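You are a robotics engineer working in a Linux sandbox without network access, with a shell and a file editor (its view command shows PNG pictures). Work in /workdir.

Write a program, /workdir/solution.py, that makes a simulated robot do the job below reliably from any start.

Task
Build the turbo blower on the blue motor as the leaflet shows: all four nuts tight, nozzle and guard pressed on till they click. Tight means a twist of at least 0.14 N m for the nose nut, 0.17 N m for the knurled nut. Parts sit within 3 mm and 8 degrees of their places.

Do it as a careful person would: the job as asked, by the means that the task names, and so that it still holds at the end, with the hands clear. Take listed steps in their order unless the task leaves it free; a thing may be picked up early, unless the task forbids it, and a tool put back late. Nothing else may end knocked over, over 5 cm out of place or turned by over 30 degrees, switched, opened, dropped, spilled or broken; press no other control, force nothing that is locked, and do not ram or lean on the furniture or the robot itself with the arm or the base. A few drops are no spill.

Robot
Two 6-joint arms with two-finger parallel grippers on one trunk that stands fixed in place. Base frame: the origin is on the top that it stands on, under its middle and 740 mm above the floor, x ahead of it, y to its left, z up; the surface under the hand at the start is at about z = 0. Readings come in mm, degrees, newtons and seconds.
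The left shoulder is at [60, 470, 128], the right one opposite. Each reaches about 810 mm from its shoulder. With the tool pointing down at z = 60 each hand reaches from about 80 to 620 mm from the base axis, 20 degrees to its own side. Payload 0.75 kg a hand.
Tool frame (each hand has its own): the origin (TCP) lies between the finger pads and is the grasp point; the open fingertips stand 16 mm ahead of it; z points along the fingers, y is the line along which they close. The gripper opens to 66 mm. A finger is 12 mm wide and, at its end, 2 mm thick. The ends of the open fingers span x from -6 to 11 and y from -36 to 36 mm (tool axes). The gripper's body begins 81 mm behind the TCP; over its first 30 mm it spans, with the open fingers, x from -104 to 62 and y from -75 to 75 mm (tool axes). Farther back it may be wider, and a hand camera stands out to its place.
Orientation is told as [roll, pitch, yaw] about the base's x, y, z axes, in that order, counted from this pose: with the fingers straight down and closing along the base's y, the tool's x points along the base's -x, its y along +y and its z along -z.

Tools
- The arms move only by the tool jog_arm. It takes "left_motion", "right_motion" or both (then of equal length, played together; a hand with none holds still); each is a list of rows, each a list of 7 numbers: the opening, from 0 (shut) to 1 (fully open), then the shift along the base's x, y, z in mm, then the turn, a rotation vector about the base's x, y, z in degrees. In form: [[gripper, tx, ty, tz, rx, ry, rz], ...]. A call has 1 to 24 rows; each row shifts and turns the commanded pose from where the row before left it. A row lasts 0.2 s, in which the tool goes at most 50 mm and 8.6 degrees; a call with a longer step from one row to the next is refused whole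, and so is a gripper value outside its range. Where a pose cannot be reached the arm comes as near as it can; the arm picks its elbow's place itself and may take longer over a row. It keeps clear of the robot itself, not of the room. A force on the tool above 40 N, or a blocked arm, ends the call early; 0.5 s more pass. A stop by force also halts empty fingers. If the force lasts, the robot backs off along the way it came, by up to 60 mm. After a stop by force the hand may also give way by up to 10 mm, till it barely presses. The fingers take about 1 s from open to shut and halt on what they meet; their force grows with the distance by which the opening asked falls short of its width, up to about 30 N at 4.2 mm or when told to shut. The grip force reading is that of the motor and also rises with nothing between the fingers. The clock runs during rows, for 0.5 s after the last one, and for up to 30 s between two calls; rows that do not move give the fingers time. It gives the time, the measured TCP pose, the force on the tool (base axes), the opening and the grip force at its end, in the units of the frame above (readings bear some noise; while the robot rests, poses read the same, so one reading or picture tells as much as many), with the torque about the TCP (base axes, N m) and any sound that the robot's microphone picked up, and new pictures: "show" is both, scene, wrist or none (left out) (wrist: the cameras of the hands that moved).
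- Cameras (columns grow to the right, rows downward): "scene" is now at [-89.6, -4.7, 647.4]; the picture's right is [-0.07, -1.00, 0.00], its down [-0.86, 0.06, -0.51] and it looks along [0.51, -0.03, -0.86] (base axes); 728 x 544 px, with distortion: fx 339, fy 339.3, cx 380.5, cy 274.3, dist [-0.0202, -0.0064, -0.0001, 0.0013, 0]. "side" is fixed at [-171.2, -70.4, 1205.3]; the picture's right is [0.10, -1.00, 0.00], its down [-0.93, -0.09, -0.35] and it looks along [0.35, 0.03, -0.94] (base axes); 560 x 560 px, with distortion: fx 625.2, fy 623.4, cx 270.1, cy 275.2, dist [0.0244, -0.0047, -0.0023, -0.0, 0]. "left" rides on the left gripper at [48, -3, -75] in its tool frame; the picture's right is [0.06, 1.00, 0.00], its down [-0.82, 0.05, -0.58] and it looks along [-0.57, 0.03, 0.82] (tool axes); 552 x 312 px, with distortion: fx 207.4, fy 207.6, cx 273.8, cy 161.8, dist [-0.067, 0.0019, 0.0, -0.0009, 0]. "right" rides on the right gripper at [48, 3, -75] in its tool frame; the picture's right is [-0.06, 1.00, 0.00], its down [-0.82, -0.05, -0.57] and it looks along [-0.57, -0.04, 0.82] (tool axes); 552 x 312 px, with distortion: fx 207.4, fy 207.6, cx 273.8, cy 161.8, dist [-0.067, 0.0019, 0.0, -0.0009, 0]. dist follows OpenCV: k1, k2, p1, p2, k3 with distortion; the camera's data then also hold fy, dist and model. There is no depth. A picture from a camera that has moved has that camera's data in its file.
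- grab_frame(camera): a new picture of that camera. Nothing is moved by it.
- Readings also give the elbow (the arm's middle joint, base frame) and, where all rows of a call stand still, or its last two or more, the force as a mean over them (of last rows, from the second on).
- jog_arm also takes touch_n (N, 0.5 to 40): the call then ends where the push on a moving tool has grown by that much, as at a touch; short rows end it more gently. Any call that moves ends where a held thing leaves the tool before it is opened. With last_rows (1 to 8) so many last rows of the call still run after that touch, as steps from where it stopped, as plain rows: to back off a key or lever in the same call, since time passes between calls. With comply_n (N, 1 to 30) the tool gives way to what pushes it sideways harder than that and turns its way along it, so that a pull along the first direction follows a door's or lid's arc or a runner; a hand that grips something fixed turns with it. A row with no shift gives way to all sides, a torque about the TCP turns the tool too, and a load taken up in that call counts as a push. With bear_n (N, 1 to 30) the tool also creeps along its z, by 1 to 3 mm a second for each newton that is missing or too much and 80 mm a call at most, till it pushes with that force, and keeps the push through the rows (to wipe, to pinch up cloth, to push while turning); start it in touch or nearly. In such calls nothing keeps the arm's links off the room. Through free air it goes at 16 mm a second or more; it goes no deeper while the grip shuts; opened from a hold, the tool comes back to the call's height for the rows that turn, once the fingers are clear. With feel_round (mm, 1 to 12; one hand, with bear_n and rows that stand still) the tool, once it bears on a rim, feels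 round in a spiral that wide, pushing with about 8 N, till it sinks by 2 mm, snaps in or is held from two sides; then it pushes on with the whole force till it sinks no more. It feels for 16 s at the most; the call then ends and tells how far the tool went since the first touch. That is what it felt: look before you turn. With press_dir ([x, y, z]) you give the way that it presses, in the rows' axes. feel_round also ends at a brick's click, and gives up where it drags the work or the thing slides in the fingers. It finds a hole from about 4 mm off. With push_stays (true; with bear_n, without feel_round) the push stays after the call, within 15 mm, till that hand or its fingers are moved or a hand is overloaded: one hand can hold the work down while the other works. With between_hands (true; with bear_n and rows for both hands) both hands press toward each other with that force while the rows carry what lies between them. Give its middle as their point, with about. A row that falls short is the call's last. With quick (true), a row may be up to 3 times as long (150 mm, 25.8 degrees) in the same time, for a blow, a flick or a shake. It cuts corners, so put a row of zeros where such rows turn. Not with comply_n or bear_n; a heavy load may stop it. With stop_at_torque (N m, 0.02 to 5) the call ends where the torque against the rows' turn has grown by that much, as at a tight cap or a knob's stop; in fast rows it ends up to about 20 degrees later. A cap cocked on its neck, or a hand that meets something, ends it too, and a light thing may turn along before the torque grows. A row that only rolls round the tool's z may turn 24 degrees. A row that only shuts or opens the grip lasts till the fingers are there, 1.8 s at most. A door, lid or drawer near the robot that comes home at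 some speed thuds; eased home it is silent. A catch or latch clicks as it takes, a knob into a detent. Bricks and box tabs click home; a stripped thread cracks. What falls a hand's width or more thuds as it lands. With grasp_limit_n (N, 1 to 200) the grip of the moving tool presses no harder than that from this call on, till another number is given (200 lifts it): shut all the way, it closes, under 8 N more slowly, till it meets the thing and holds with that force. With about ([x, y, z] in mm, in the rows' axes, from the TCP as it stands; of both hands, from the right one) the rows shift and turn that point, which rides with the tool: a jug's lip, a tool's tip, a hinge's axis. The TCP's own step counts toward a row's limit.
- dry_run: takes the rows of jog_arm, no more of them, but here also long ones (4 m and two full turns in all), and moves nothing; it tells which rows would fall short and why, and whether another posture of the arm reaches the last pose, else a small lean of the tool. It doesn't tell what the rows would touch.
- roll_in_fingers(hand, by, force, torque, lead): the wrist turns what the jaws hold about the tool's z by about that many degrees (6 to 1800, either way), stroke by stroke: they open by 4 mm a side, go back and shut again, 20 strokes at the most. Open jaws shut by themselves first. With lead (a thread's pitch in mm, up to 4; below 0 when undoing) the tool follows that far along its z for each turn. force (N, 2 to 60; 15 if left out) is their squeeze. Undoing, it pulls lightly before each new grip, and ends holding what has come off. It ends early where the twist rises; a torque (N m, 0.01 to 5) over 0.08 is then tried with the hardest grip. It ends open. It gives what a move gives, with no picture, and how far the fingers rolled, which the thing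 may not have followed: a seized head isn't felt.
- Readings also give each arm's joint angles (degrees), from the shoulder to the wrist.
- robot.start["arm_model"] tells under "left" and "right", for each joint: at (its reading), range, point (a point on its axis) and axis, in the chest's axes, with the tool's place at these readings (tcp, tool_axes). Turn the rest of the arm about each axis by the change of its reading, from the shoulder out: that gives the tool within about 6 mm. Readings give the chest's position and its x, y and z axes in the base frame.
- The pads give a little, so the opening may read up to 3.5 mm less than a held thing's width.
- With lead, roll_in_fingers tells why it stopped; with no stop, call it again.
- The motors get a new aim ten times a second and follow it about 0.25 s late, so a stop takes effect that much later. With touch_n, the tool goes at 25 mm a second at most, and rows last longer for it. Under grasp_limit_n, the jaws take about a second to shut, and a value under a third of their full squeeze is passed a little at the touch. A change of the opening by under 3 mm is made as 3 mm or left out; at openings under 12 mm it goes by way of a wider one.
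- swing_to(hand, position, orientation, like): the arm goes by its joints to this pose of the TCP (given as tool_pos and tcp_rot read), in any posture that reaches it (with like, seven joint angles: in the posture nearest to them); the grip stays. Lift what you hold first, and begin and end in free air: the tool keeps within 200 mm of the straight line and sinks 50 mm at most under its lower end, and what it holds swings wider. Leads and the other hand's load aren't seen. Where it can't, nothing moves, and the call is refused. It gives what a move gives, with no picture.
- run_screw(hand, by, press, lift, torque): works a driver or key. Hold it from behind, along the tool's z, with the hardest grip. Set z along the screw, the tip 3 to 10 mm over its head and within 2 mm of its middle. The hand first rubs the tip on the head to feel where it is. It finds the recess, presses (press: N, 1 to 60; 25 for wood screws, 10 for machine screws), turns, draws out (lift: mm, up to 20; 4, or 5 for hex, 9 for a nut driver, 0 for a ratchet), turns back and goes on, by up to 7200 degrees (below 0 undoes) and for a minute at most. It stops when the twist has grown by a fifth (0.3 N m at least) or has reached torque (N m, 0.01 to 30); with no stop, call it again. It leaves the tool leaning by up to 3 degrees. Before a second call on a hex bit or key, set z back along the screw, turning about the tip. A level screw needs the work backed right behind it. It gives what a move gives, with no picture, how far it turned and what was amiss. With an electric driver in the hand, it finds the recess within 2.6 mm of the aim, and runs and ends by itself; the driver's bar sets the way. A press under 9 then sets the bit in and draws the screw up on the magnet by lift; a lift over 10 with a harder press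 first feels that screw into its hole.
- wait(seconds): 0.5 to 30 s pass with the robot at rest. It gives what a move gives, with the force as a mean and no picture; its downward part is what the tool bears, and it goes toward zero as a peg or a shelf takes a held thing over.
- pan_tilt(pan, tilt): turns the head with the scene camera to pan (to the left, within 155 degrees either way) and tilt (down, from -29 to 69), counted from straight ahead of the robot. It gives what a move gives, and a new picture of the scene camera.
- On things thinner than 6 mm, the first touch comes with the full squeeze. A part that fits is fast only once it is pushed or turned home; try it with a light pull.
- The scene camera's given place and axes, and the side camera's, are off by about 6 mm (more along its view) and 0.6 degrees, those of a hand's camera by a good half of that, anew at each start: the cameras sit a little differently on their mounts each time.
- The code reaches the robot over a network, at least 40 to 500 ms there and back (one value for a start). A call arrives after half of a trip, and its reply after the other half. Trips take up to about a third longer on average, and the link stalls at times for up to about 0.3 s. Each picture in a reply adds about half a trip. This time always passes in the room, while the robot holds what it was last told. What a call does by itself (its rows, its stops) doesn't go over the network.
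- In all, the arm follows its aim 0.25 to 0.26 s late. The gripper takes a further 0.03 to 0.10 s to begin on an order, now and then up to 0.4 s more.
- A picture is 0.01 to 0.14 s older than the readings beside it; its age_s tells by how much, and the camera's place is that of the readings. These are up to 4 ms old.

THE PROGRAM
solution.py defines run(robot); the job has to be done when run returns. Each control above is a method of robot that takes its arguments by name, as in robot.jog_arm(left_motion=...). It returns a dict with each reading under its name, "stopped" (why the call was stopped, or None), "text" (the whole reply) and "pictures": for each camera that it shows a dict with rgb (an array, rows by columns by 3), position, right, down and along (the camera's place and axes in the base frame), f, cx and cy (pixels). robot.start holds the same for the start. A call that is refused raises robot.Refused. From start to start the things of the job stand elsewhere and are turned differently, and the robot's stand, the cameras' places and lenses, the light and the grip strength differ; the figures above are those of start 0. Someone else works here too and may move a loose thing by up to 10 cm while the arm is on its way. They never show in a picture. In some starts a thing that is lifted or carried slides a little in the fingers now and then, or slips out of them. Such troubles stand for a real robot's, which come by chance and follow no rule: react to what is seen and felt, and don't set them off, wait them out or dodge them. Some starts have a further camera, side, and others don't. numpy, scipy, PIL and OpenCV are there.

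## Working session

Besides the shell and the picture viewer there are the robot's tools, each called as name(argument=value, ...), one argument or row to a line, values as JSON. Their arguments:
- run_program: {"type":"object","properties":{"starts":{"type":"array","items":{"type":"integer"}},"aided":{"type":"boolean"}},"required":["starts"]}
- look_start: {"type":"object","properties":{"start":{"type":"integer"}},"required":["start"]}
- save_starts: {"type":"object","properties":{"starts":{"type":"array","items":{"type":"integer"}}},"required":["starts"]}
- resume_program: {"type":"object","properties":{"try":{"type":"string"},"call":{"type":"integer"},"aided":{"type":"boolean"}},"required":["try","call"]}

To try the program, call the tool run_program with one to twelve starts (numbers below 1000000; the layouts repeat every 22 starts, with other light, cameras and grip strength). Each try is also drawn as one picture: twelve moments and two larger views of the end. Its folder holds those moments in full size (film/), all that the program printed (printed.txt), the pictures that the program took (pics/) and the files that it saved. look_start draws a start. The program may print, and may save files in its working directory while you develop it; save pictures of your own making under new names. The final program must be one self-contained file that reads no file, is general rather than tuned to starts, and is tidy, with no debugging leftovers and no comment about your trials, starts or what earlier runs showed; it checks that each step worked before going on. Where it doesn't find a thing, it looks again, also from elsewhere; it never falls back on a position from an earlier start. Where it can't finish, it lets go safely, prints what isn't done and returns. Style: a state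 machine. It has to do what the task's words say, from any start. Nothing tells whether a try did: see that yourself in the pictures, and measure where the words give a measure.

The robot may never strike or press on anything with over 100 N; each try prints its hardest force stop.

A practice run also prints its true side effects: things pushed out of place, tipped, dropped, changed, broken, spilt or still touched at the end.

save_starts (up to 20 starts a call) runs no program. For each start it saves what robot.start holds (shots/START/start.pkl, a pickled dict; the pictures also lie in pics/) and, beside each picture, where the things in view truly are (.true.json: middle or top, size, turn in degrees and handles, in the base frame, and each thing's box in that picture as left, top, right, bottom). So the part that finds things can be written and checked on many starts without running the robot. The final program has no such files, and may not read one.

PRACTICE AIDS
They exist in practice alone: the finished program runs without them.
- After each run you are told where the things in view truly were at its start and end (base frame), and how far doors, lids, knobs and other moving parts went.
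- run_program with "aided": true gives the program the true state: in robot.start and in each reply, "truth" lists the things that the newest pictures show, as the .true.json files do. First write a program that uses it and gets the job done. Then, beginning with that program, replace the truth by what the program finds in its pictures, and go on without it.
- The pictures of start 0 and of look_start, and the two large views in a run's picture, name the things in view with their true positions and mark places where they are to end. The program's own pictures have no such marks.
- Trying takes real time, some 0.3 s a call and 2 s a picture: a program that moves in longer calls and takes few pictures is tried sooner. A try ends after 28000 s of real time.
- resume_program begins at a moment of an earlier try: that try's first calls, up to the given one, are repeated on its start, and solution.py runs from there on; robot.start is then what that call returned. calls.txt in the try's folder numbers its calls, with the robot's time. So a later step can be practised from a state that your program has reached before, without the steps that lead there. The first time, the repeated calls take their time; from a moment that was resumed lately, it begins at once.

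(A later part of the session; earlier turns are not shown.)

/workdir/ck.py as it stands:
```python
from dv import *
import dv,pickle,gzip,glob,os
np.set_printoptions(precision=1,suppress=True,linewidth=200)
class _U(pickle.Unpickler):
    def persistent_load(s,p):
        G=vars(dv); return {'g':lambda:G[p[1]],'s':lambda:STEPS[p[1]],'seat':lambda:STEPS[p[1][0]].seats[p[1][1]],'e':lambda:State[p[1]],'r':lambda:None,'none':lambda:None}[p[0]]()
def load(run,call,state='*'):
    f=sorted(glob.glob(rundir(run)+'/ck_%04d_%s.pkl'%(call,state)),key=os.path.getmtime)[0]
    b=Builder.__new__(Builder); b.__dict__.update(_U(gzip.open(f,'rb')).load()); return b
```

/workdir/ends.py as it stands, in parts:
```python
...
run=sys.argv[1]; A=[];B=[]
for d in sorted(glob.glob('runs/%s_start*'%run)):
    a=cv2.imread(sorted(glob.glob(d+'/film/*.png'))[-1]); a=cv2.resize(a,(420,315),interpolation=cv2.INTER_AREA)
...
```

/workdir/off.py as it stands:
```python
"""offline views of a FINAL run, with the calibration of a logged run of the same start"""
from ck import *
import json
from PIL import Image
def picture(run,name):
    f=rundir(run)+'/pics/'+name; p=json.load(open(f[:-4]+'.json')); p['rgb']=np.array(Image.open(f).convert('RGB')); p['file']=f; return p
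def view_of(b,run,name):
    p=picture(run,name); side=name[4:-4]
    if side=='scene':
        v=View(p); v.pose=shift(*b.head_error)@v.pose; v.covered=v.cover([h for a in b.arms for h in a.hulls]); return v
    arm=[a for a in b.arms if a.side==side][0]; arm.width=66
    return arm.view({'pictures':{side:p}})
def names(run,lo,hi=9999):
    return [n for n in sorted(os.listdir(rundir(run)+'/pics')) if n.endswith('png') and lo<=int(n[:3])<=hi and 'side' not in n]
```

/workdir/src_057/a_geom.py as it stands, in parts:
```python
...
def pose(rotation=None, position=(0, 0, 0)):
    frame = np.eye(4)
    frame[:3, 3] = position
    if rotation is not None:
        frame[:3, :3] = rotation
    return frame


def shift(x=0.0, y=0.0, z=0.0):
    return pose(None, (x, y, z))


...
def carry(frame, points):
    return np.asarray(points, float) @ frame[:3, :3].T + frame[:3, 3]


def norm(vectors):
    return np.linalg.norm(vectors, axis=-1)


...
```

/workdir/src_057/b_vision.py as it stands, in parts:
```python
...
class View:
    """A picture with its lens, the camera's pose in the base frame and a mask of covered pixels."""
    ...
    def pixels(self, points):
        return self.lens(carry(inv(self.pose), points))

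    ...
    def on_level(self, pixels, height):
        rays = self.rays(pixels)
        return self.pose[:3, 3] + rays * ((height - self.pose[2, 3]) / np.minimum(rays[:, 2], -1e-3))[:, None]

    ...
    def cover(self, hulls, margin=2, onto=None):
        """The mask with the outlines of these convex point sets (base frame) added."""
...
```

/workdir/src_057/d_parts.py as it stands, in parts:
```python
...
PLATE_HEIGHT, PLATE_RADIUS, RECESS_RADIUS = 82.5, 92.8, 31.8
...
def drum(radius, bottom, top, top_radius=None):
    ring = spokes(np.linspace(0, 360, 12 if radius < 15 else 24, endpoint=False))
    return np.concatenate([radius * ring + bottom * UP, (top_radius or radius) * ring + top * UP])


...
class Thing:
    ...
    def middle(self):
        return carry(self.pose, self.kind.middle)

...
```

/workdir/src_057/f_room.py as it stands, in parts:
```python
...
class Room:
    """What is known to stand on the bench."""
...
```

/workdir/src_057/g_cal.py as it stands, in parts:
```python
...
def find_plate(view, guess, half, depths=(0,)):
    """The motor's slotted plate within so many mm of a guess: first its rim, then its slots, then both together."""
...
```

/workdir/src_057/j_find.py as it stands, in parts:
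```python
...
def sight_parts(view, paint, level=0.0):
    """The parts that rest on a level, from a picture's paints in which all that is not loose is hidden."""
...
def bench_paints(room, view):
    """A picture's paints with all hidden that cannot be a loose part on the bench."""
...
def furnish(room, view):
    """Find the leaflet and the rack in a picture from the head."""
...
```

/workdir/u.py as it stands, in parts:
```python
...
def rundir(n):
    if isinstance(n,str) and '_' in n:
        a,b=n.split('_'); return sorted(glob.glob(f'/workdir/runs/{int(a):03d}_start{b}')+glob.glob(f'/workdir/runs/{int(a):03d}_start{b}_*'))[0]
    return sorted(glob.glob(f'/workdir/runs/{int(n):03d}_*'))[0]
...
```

```bash
cd /workdir && cat > mish.py <<'EOF'
from off import *
import sys,re
def lst(run): return sorted((n for n in os.listdir(rundir(run)+'/pics') if n.endswith('png') and 'side' not in n),key=lambda n:int(n.split('_')[0]))
for st in range(112,124):
    run='58_%d'%st; N=lst(run); S=[n for n in N if 'scene' in n]
    room=Room(); known=[]; out=[]
    for i,n in enumerate(S[1:]):
        v=View(picture(run,n))
        if i==0:
            pl=find_plate(v,shift(310,0,PLATE_HEIGHT),170); room.motor=shift(*v.on_level(v.pixels(pl.pose[:3,3]),PLATE_HEIGHT)[0]); furnish(room,v)
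        v.covered=v.cover([carry(room.motor,drum(95,-80,130))],2) if i>3 else v.covered
        dark=cv2.dilate(cv2.morphologyEx((v.colour.max(2)<.36).astype(np.uint8),cv2.MORPH_OPEN,np.ones((23,23))),np.ones((15,15)))
        v.covered=v.covered|dark
        for t in sight_parts(v,bench_paints(room,v)):
            if t.clarity<.15: continue
            if all(norm(t.middle[:2]-k)>22 for k in known):
                if i>1: out.append('%s:%s%s%s'%(n.split('_')[0],t.kind.name.split()[0][:7],'~'*int(abs(t.pose[2,2])<.9),t.middle[:2].round().astype(int)))
                known.append(t.middle[:2])
    print(st,*out,flush=True)
EOF
time python mish.py
```

```text
112 084:nozzle[499 -14] 194:scroll[324 538] 194:nozzle[155 -26]
113 059:foil[122 178] 061:scroll[408 553] 069:thrust[ 270 -264] 099:thrust[-49 370] 099:thrust[113 299] 099:foil[ 70 215] 278:nozzle[222 156]
114 088:nozzle[516 -74] 088:diffuse[447 123] 088:diffuse[260 190] 122:impelle[223 247] 170:spacer~[ 266 -132]
115 093:thrust[552 -60]
116 102:scroll[ 471 -398] 157:spacer[ 640 -239]
117 640:knurled[197 119]
118 530:thrust[461  86] 695:thrust[ 639 -157]
119 067:nozzle[267 377] 075:nozzle[ 340 -519] 116:diffuse[416 499] 131:thrust[133 240] 131:thrust[203 363] 273:scroll[378 541] 273:scroll[350 249]
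120 140:nozzle[ 382 -277] 310:thrust[235 -93] 741:nozzle[ 267 -591]
121 082:thrust[ 20 291] 292:nozzle[233 166]
122 189:scroll[384 451] 189:nozzle[225  84] 717:nozzle[ 320 -517]
123 051:knurled[ 102 -359] 086:nozzle[525 -79] 162:nozzle[211  75] 226:thrust[ 624 -186] 644:knurled[ 180 -143]
real	5m33.575s
user	5m24.481s
sys	0m2.683s
```

```bash
cd /workdir && cat > seq.py <<'EOF'
import sys,glob,os,cv2,numpy as np
L=[]
for spec in sys.argv[1:]:
    run,st,lo,hi=spec.split(':'); d='runs/%s_start%s/pics/'%(run,st)
    for f in sorted((f for f in os.listdir(d) if f.endswith('png') and 'side' not in f),key=lambda f:int(f.split('_')[0])):
        if int(lo)<=int(f.split('_')[0])<=int(hi):
            im=cv2.imread(d+f); im=im[130:500,60:680] if 'scene' in f else im
            im=cv2.resize(im,(276,156),interpolation=cv2.INTER_AREA); cv2.putText(im,st+' '+f[:5],(2,14),0,.5,(0,0,255),2); L.append(im)
L=L[:48]; L+=[0*L[0]]*(-len(L)%6)
cv2.imwrite('v/seq.png',np.vstack([np.hstack(L[i:i+6]) for i in range(0,len(L),6)])); print(len(L))
EOF
python seq.py 058:113:49:104 058:117:622:660 058:123:625:660
```

```text
48
```

View /workdir/v/seq.png

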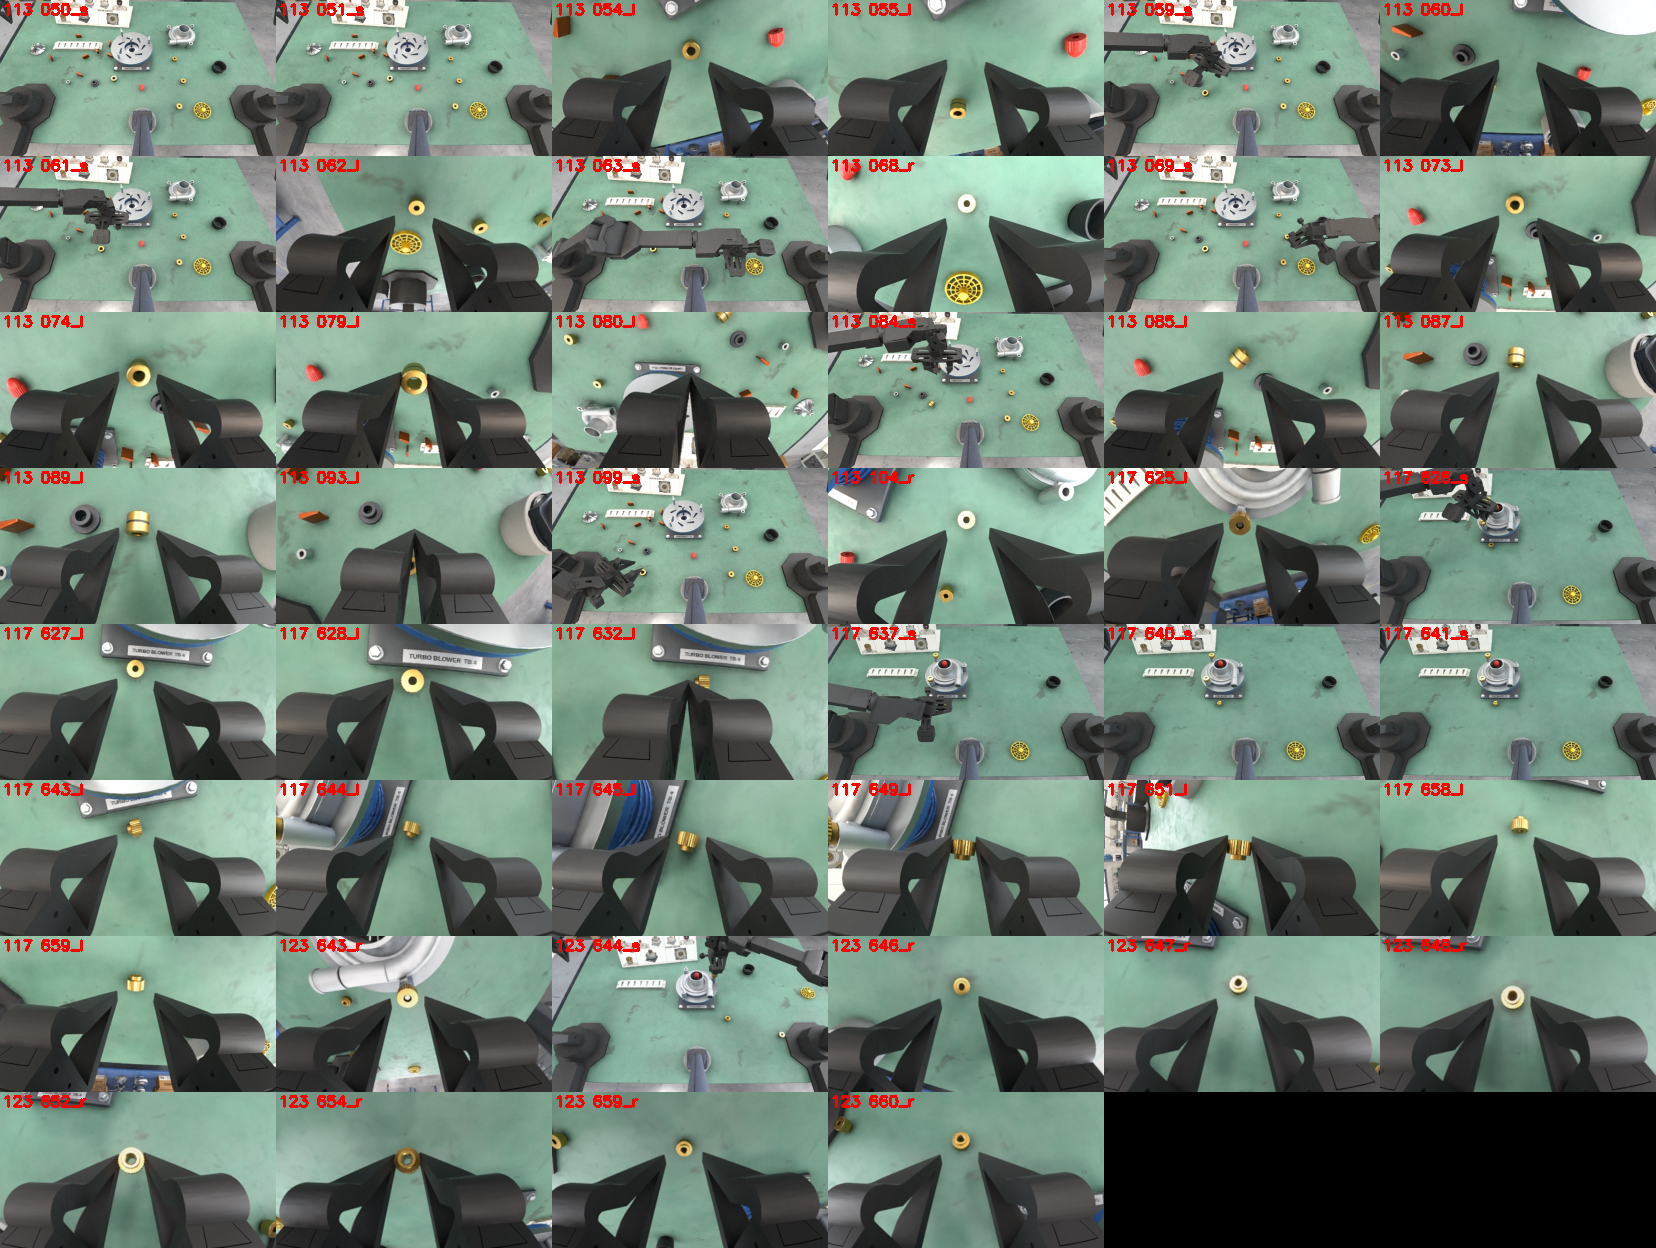

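```bash
cd /workdir && cat > shut.py <<'EOF'
import sys,glob,os,cv2,json,numpy as np
L=[]
for d in sorted(glob.glob('runs/%s_start*'%sys.argv[1])):
    F=sorted((f for f in os.listdir(d+'/pics') if f.endswith('png') and ('left' in f or 'right' in f)),key=lambda f:int(f.split('_')[0]))
    for i,f in enumerate(F):
        im=cv2.imread(d+'/pics/'+f); dark=im.max(2)<105
        h,w=dark.shape; band=dark[int(.5*h):int(.56*h),int(.455*w):int(.545*w)]
        if band.mean()>.9:
            pair=[cv2.resize(cv2.imread(d+'/pics/'+g)[0:230,116:436],(200,144),interpolation=cv2.INTER_AREA) for g in (F[i-1],f)]
            im=np.hstack(pair); cv2.putText(im,d.split('start')[1]+' '+f[:5],(2,14),0,.5,(0,0,255),2); L.append(im)
print(len(L)); L=L[:40]; L+=[0*L[0]]*(-len(L)%4)
cv2.imwrite('v/seq.png',np.vstack([np.hstack(L[i:i+4]) for i in range(0,len(L),4)]))
EOF
python shut.py 058
```

```text
126
```

View /workdir/v/seq.png

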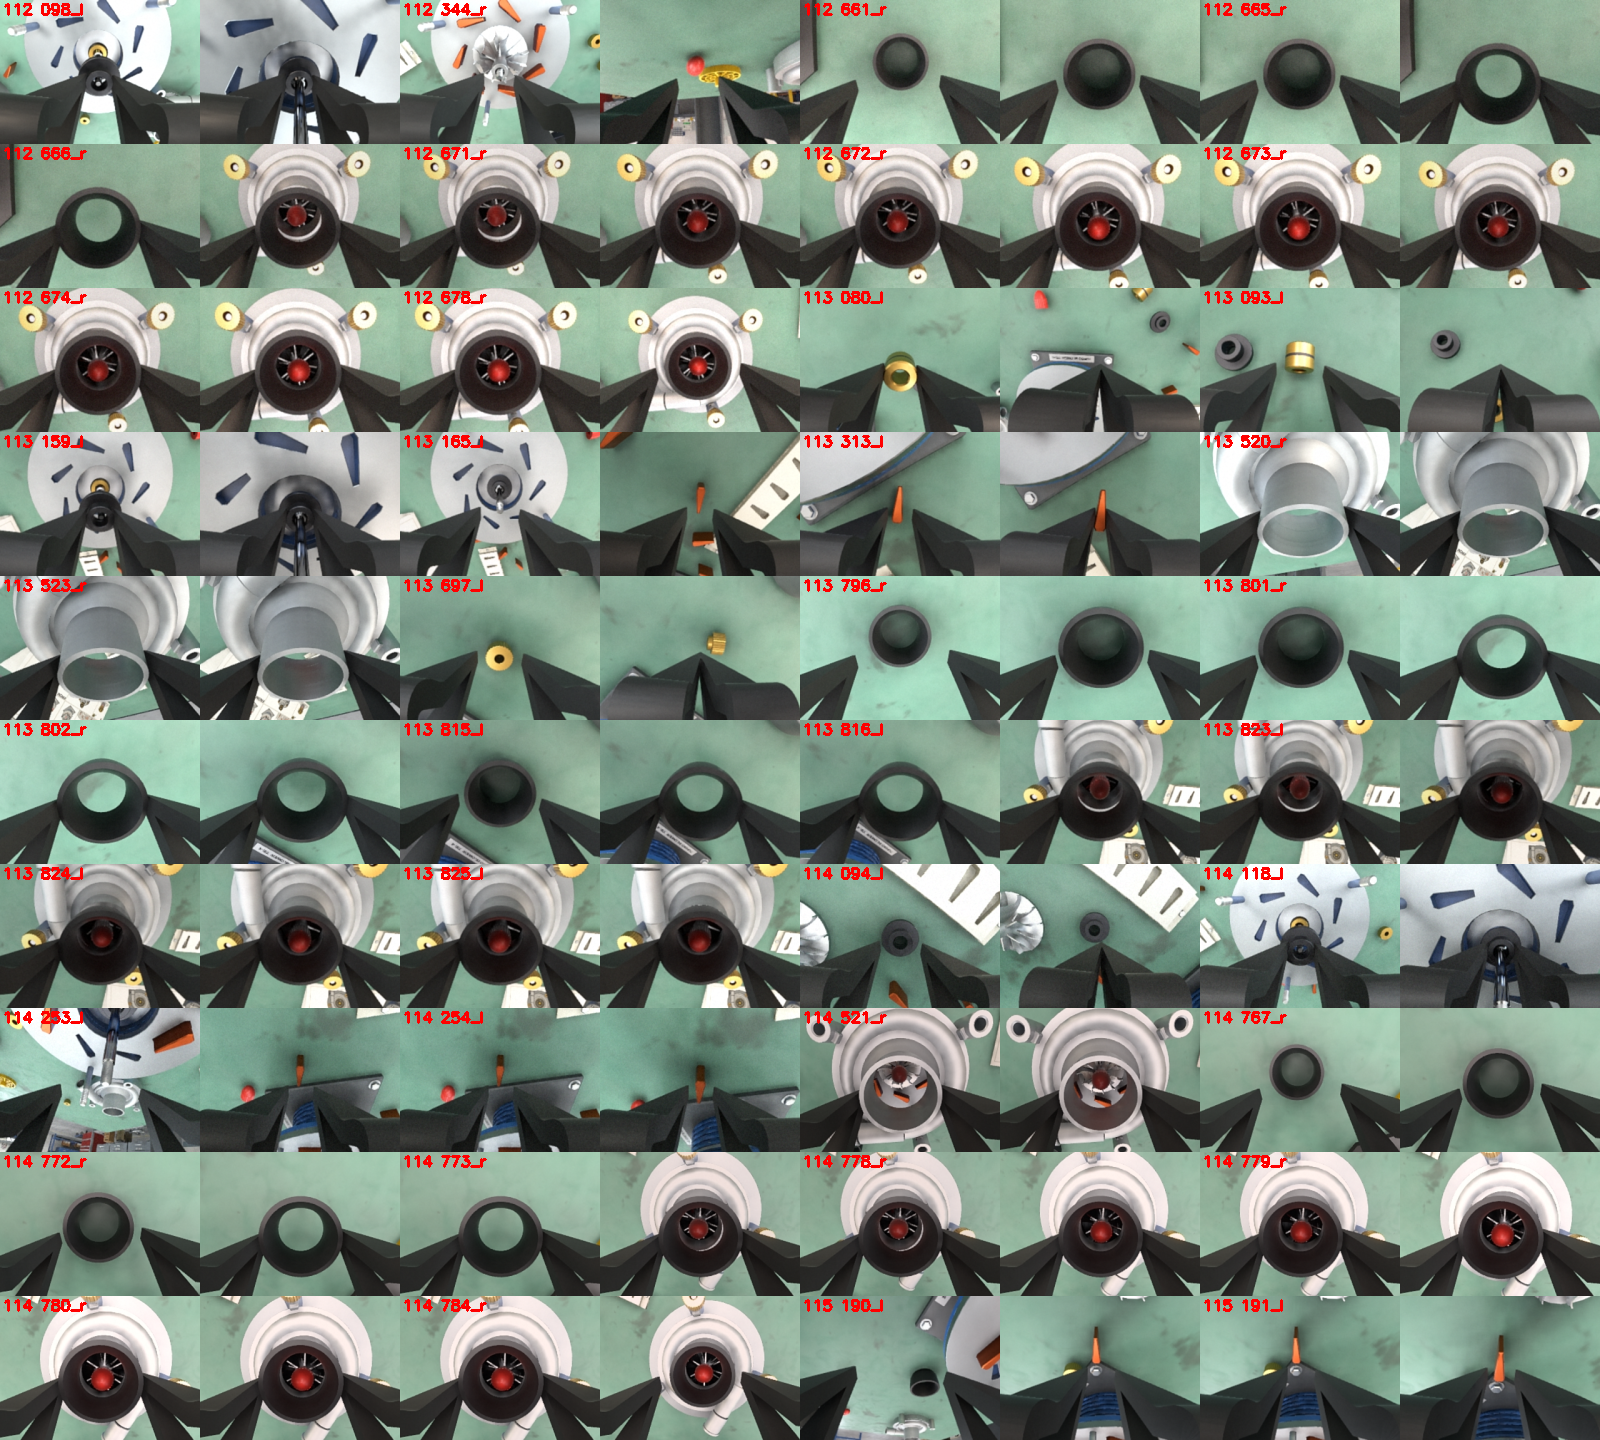

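```bash
cd /workdir && cat > shut.py <<'EOF'
import sys,glob,os,cv2,json,numpy as np
L=[]; dk=lambda im:(im.max(2)<105).astype(np.float32)*2-1
T=dk(cv2.imread('runs/058_start113/pics/093_left.png'))[105:172,216:340]
for d in sorted(glob.glob('runs/%s_start*'%sys.argv[1])):
    F=sorted((f for f in os.listdir(d+'/pics') if f.endswith('png') and ('left' in f or 'right' in f)),key=lambda f:int(f.split('_')[0]))
    for i,f in enumerate(F):
        s=cv2.matchTemplate(dk(cv2.imread(d+'/pics/'+f))[80:200,190:366],T,cv2.TM_CCORR).max()/T.size
        if s>.87:
            pair=[cv2.resize(cv2.imread(d+'/pics/'+g)[0:230,116:436],(180,130),interpolation=cv2.INTER_AREA) for g in (F[i-1],f)]
            im=np.hstack(pair); cv2.putText(im,d.split('start')[1]+' '+f[:5]+' %.2f'%s,(2,14),0,.5,(0,0,255),2); L.append((s,im))
print(len(L)); th=sorted([s for s,_ in L])[-24:][0]; L=[im for s,im in L if s>=th][:24]; L+=[0*L[0]]*(-len(L)%4)
cv2.imwrite('v/seq.png',np.vstack([np.hstack(L[i:i+4]) for i in range(0,len(L),4)]))
EOF
python shut.py 058
```

```text
50
```

View /workdir/v/seq.png

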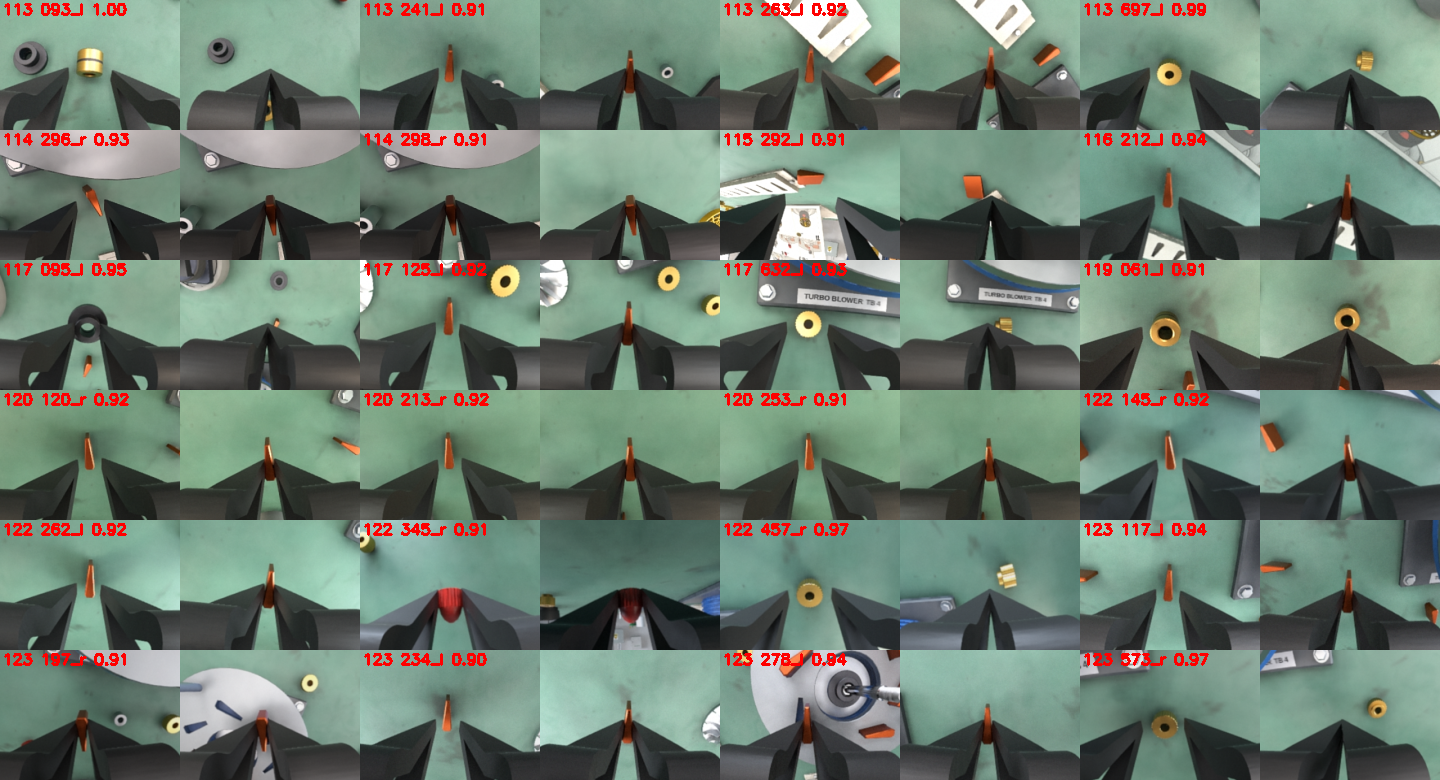

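```bash
cd /workdir; cmp solution.py final_058.py
```

```text
(no output)
```

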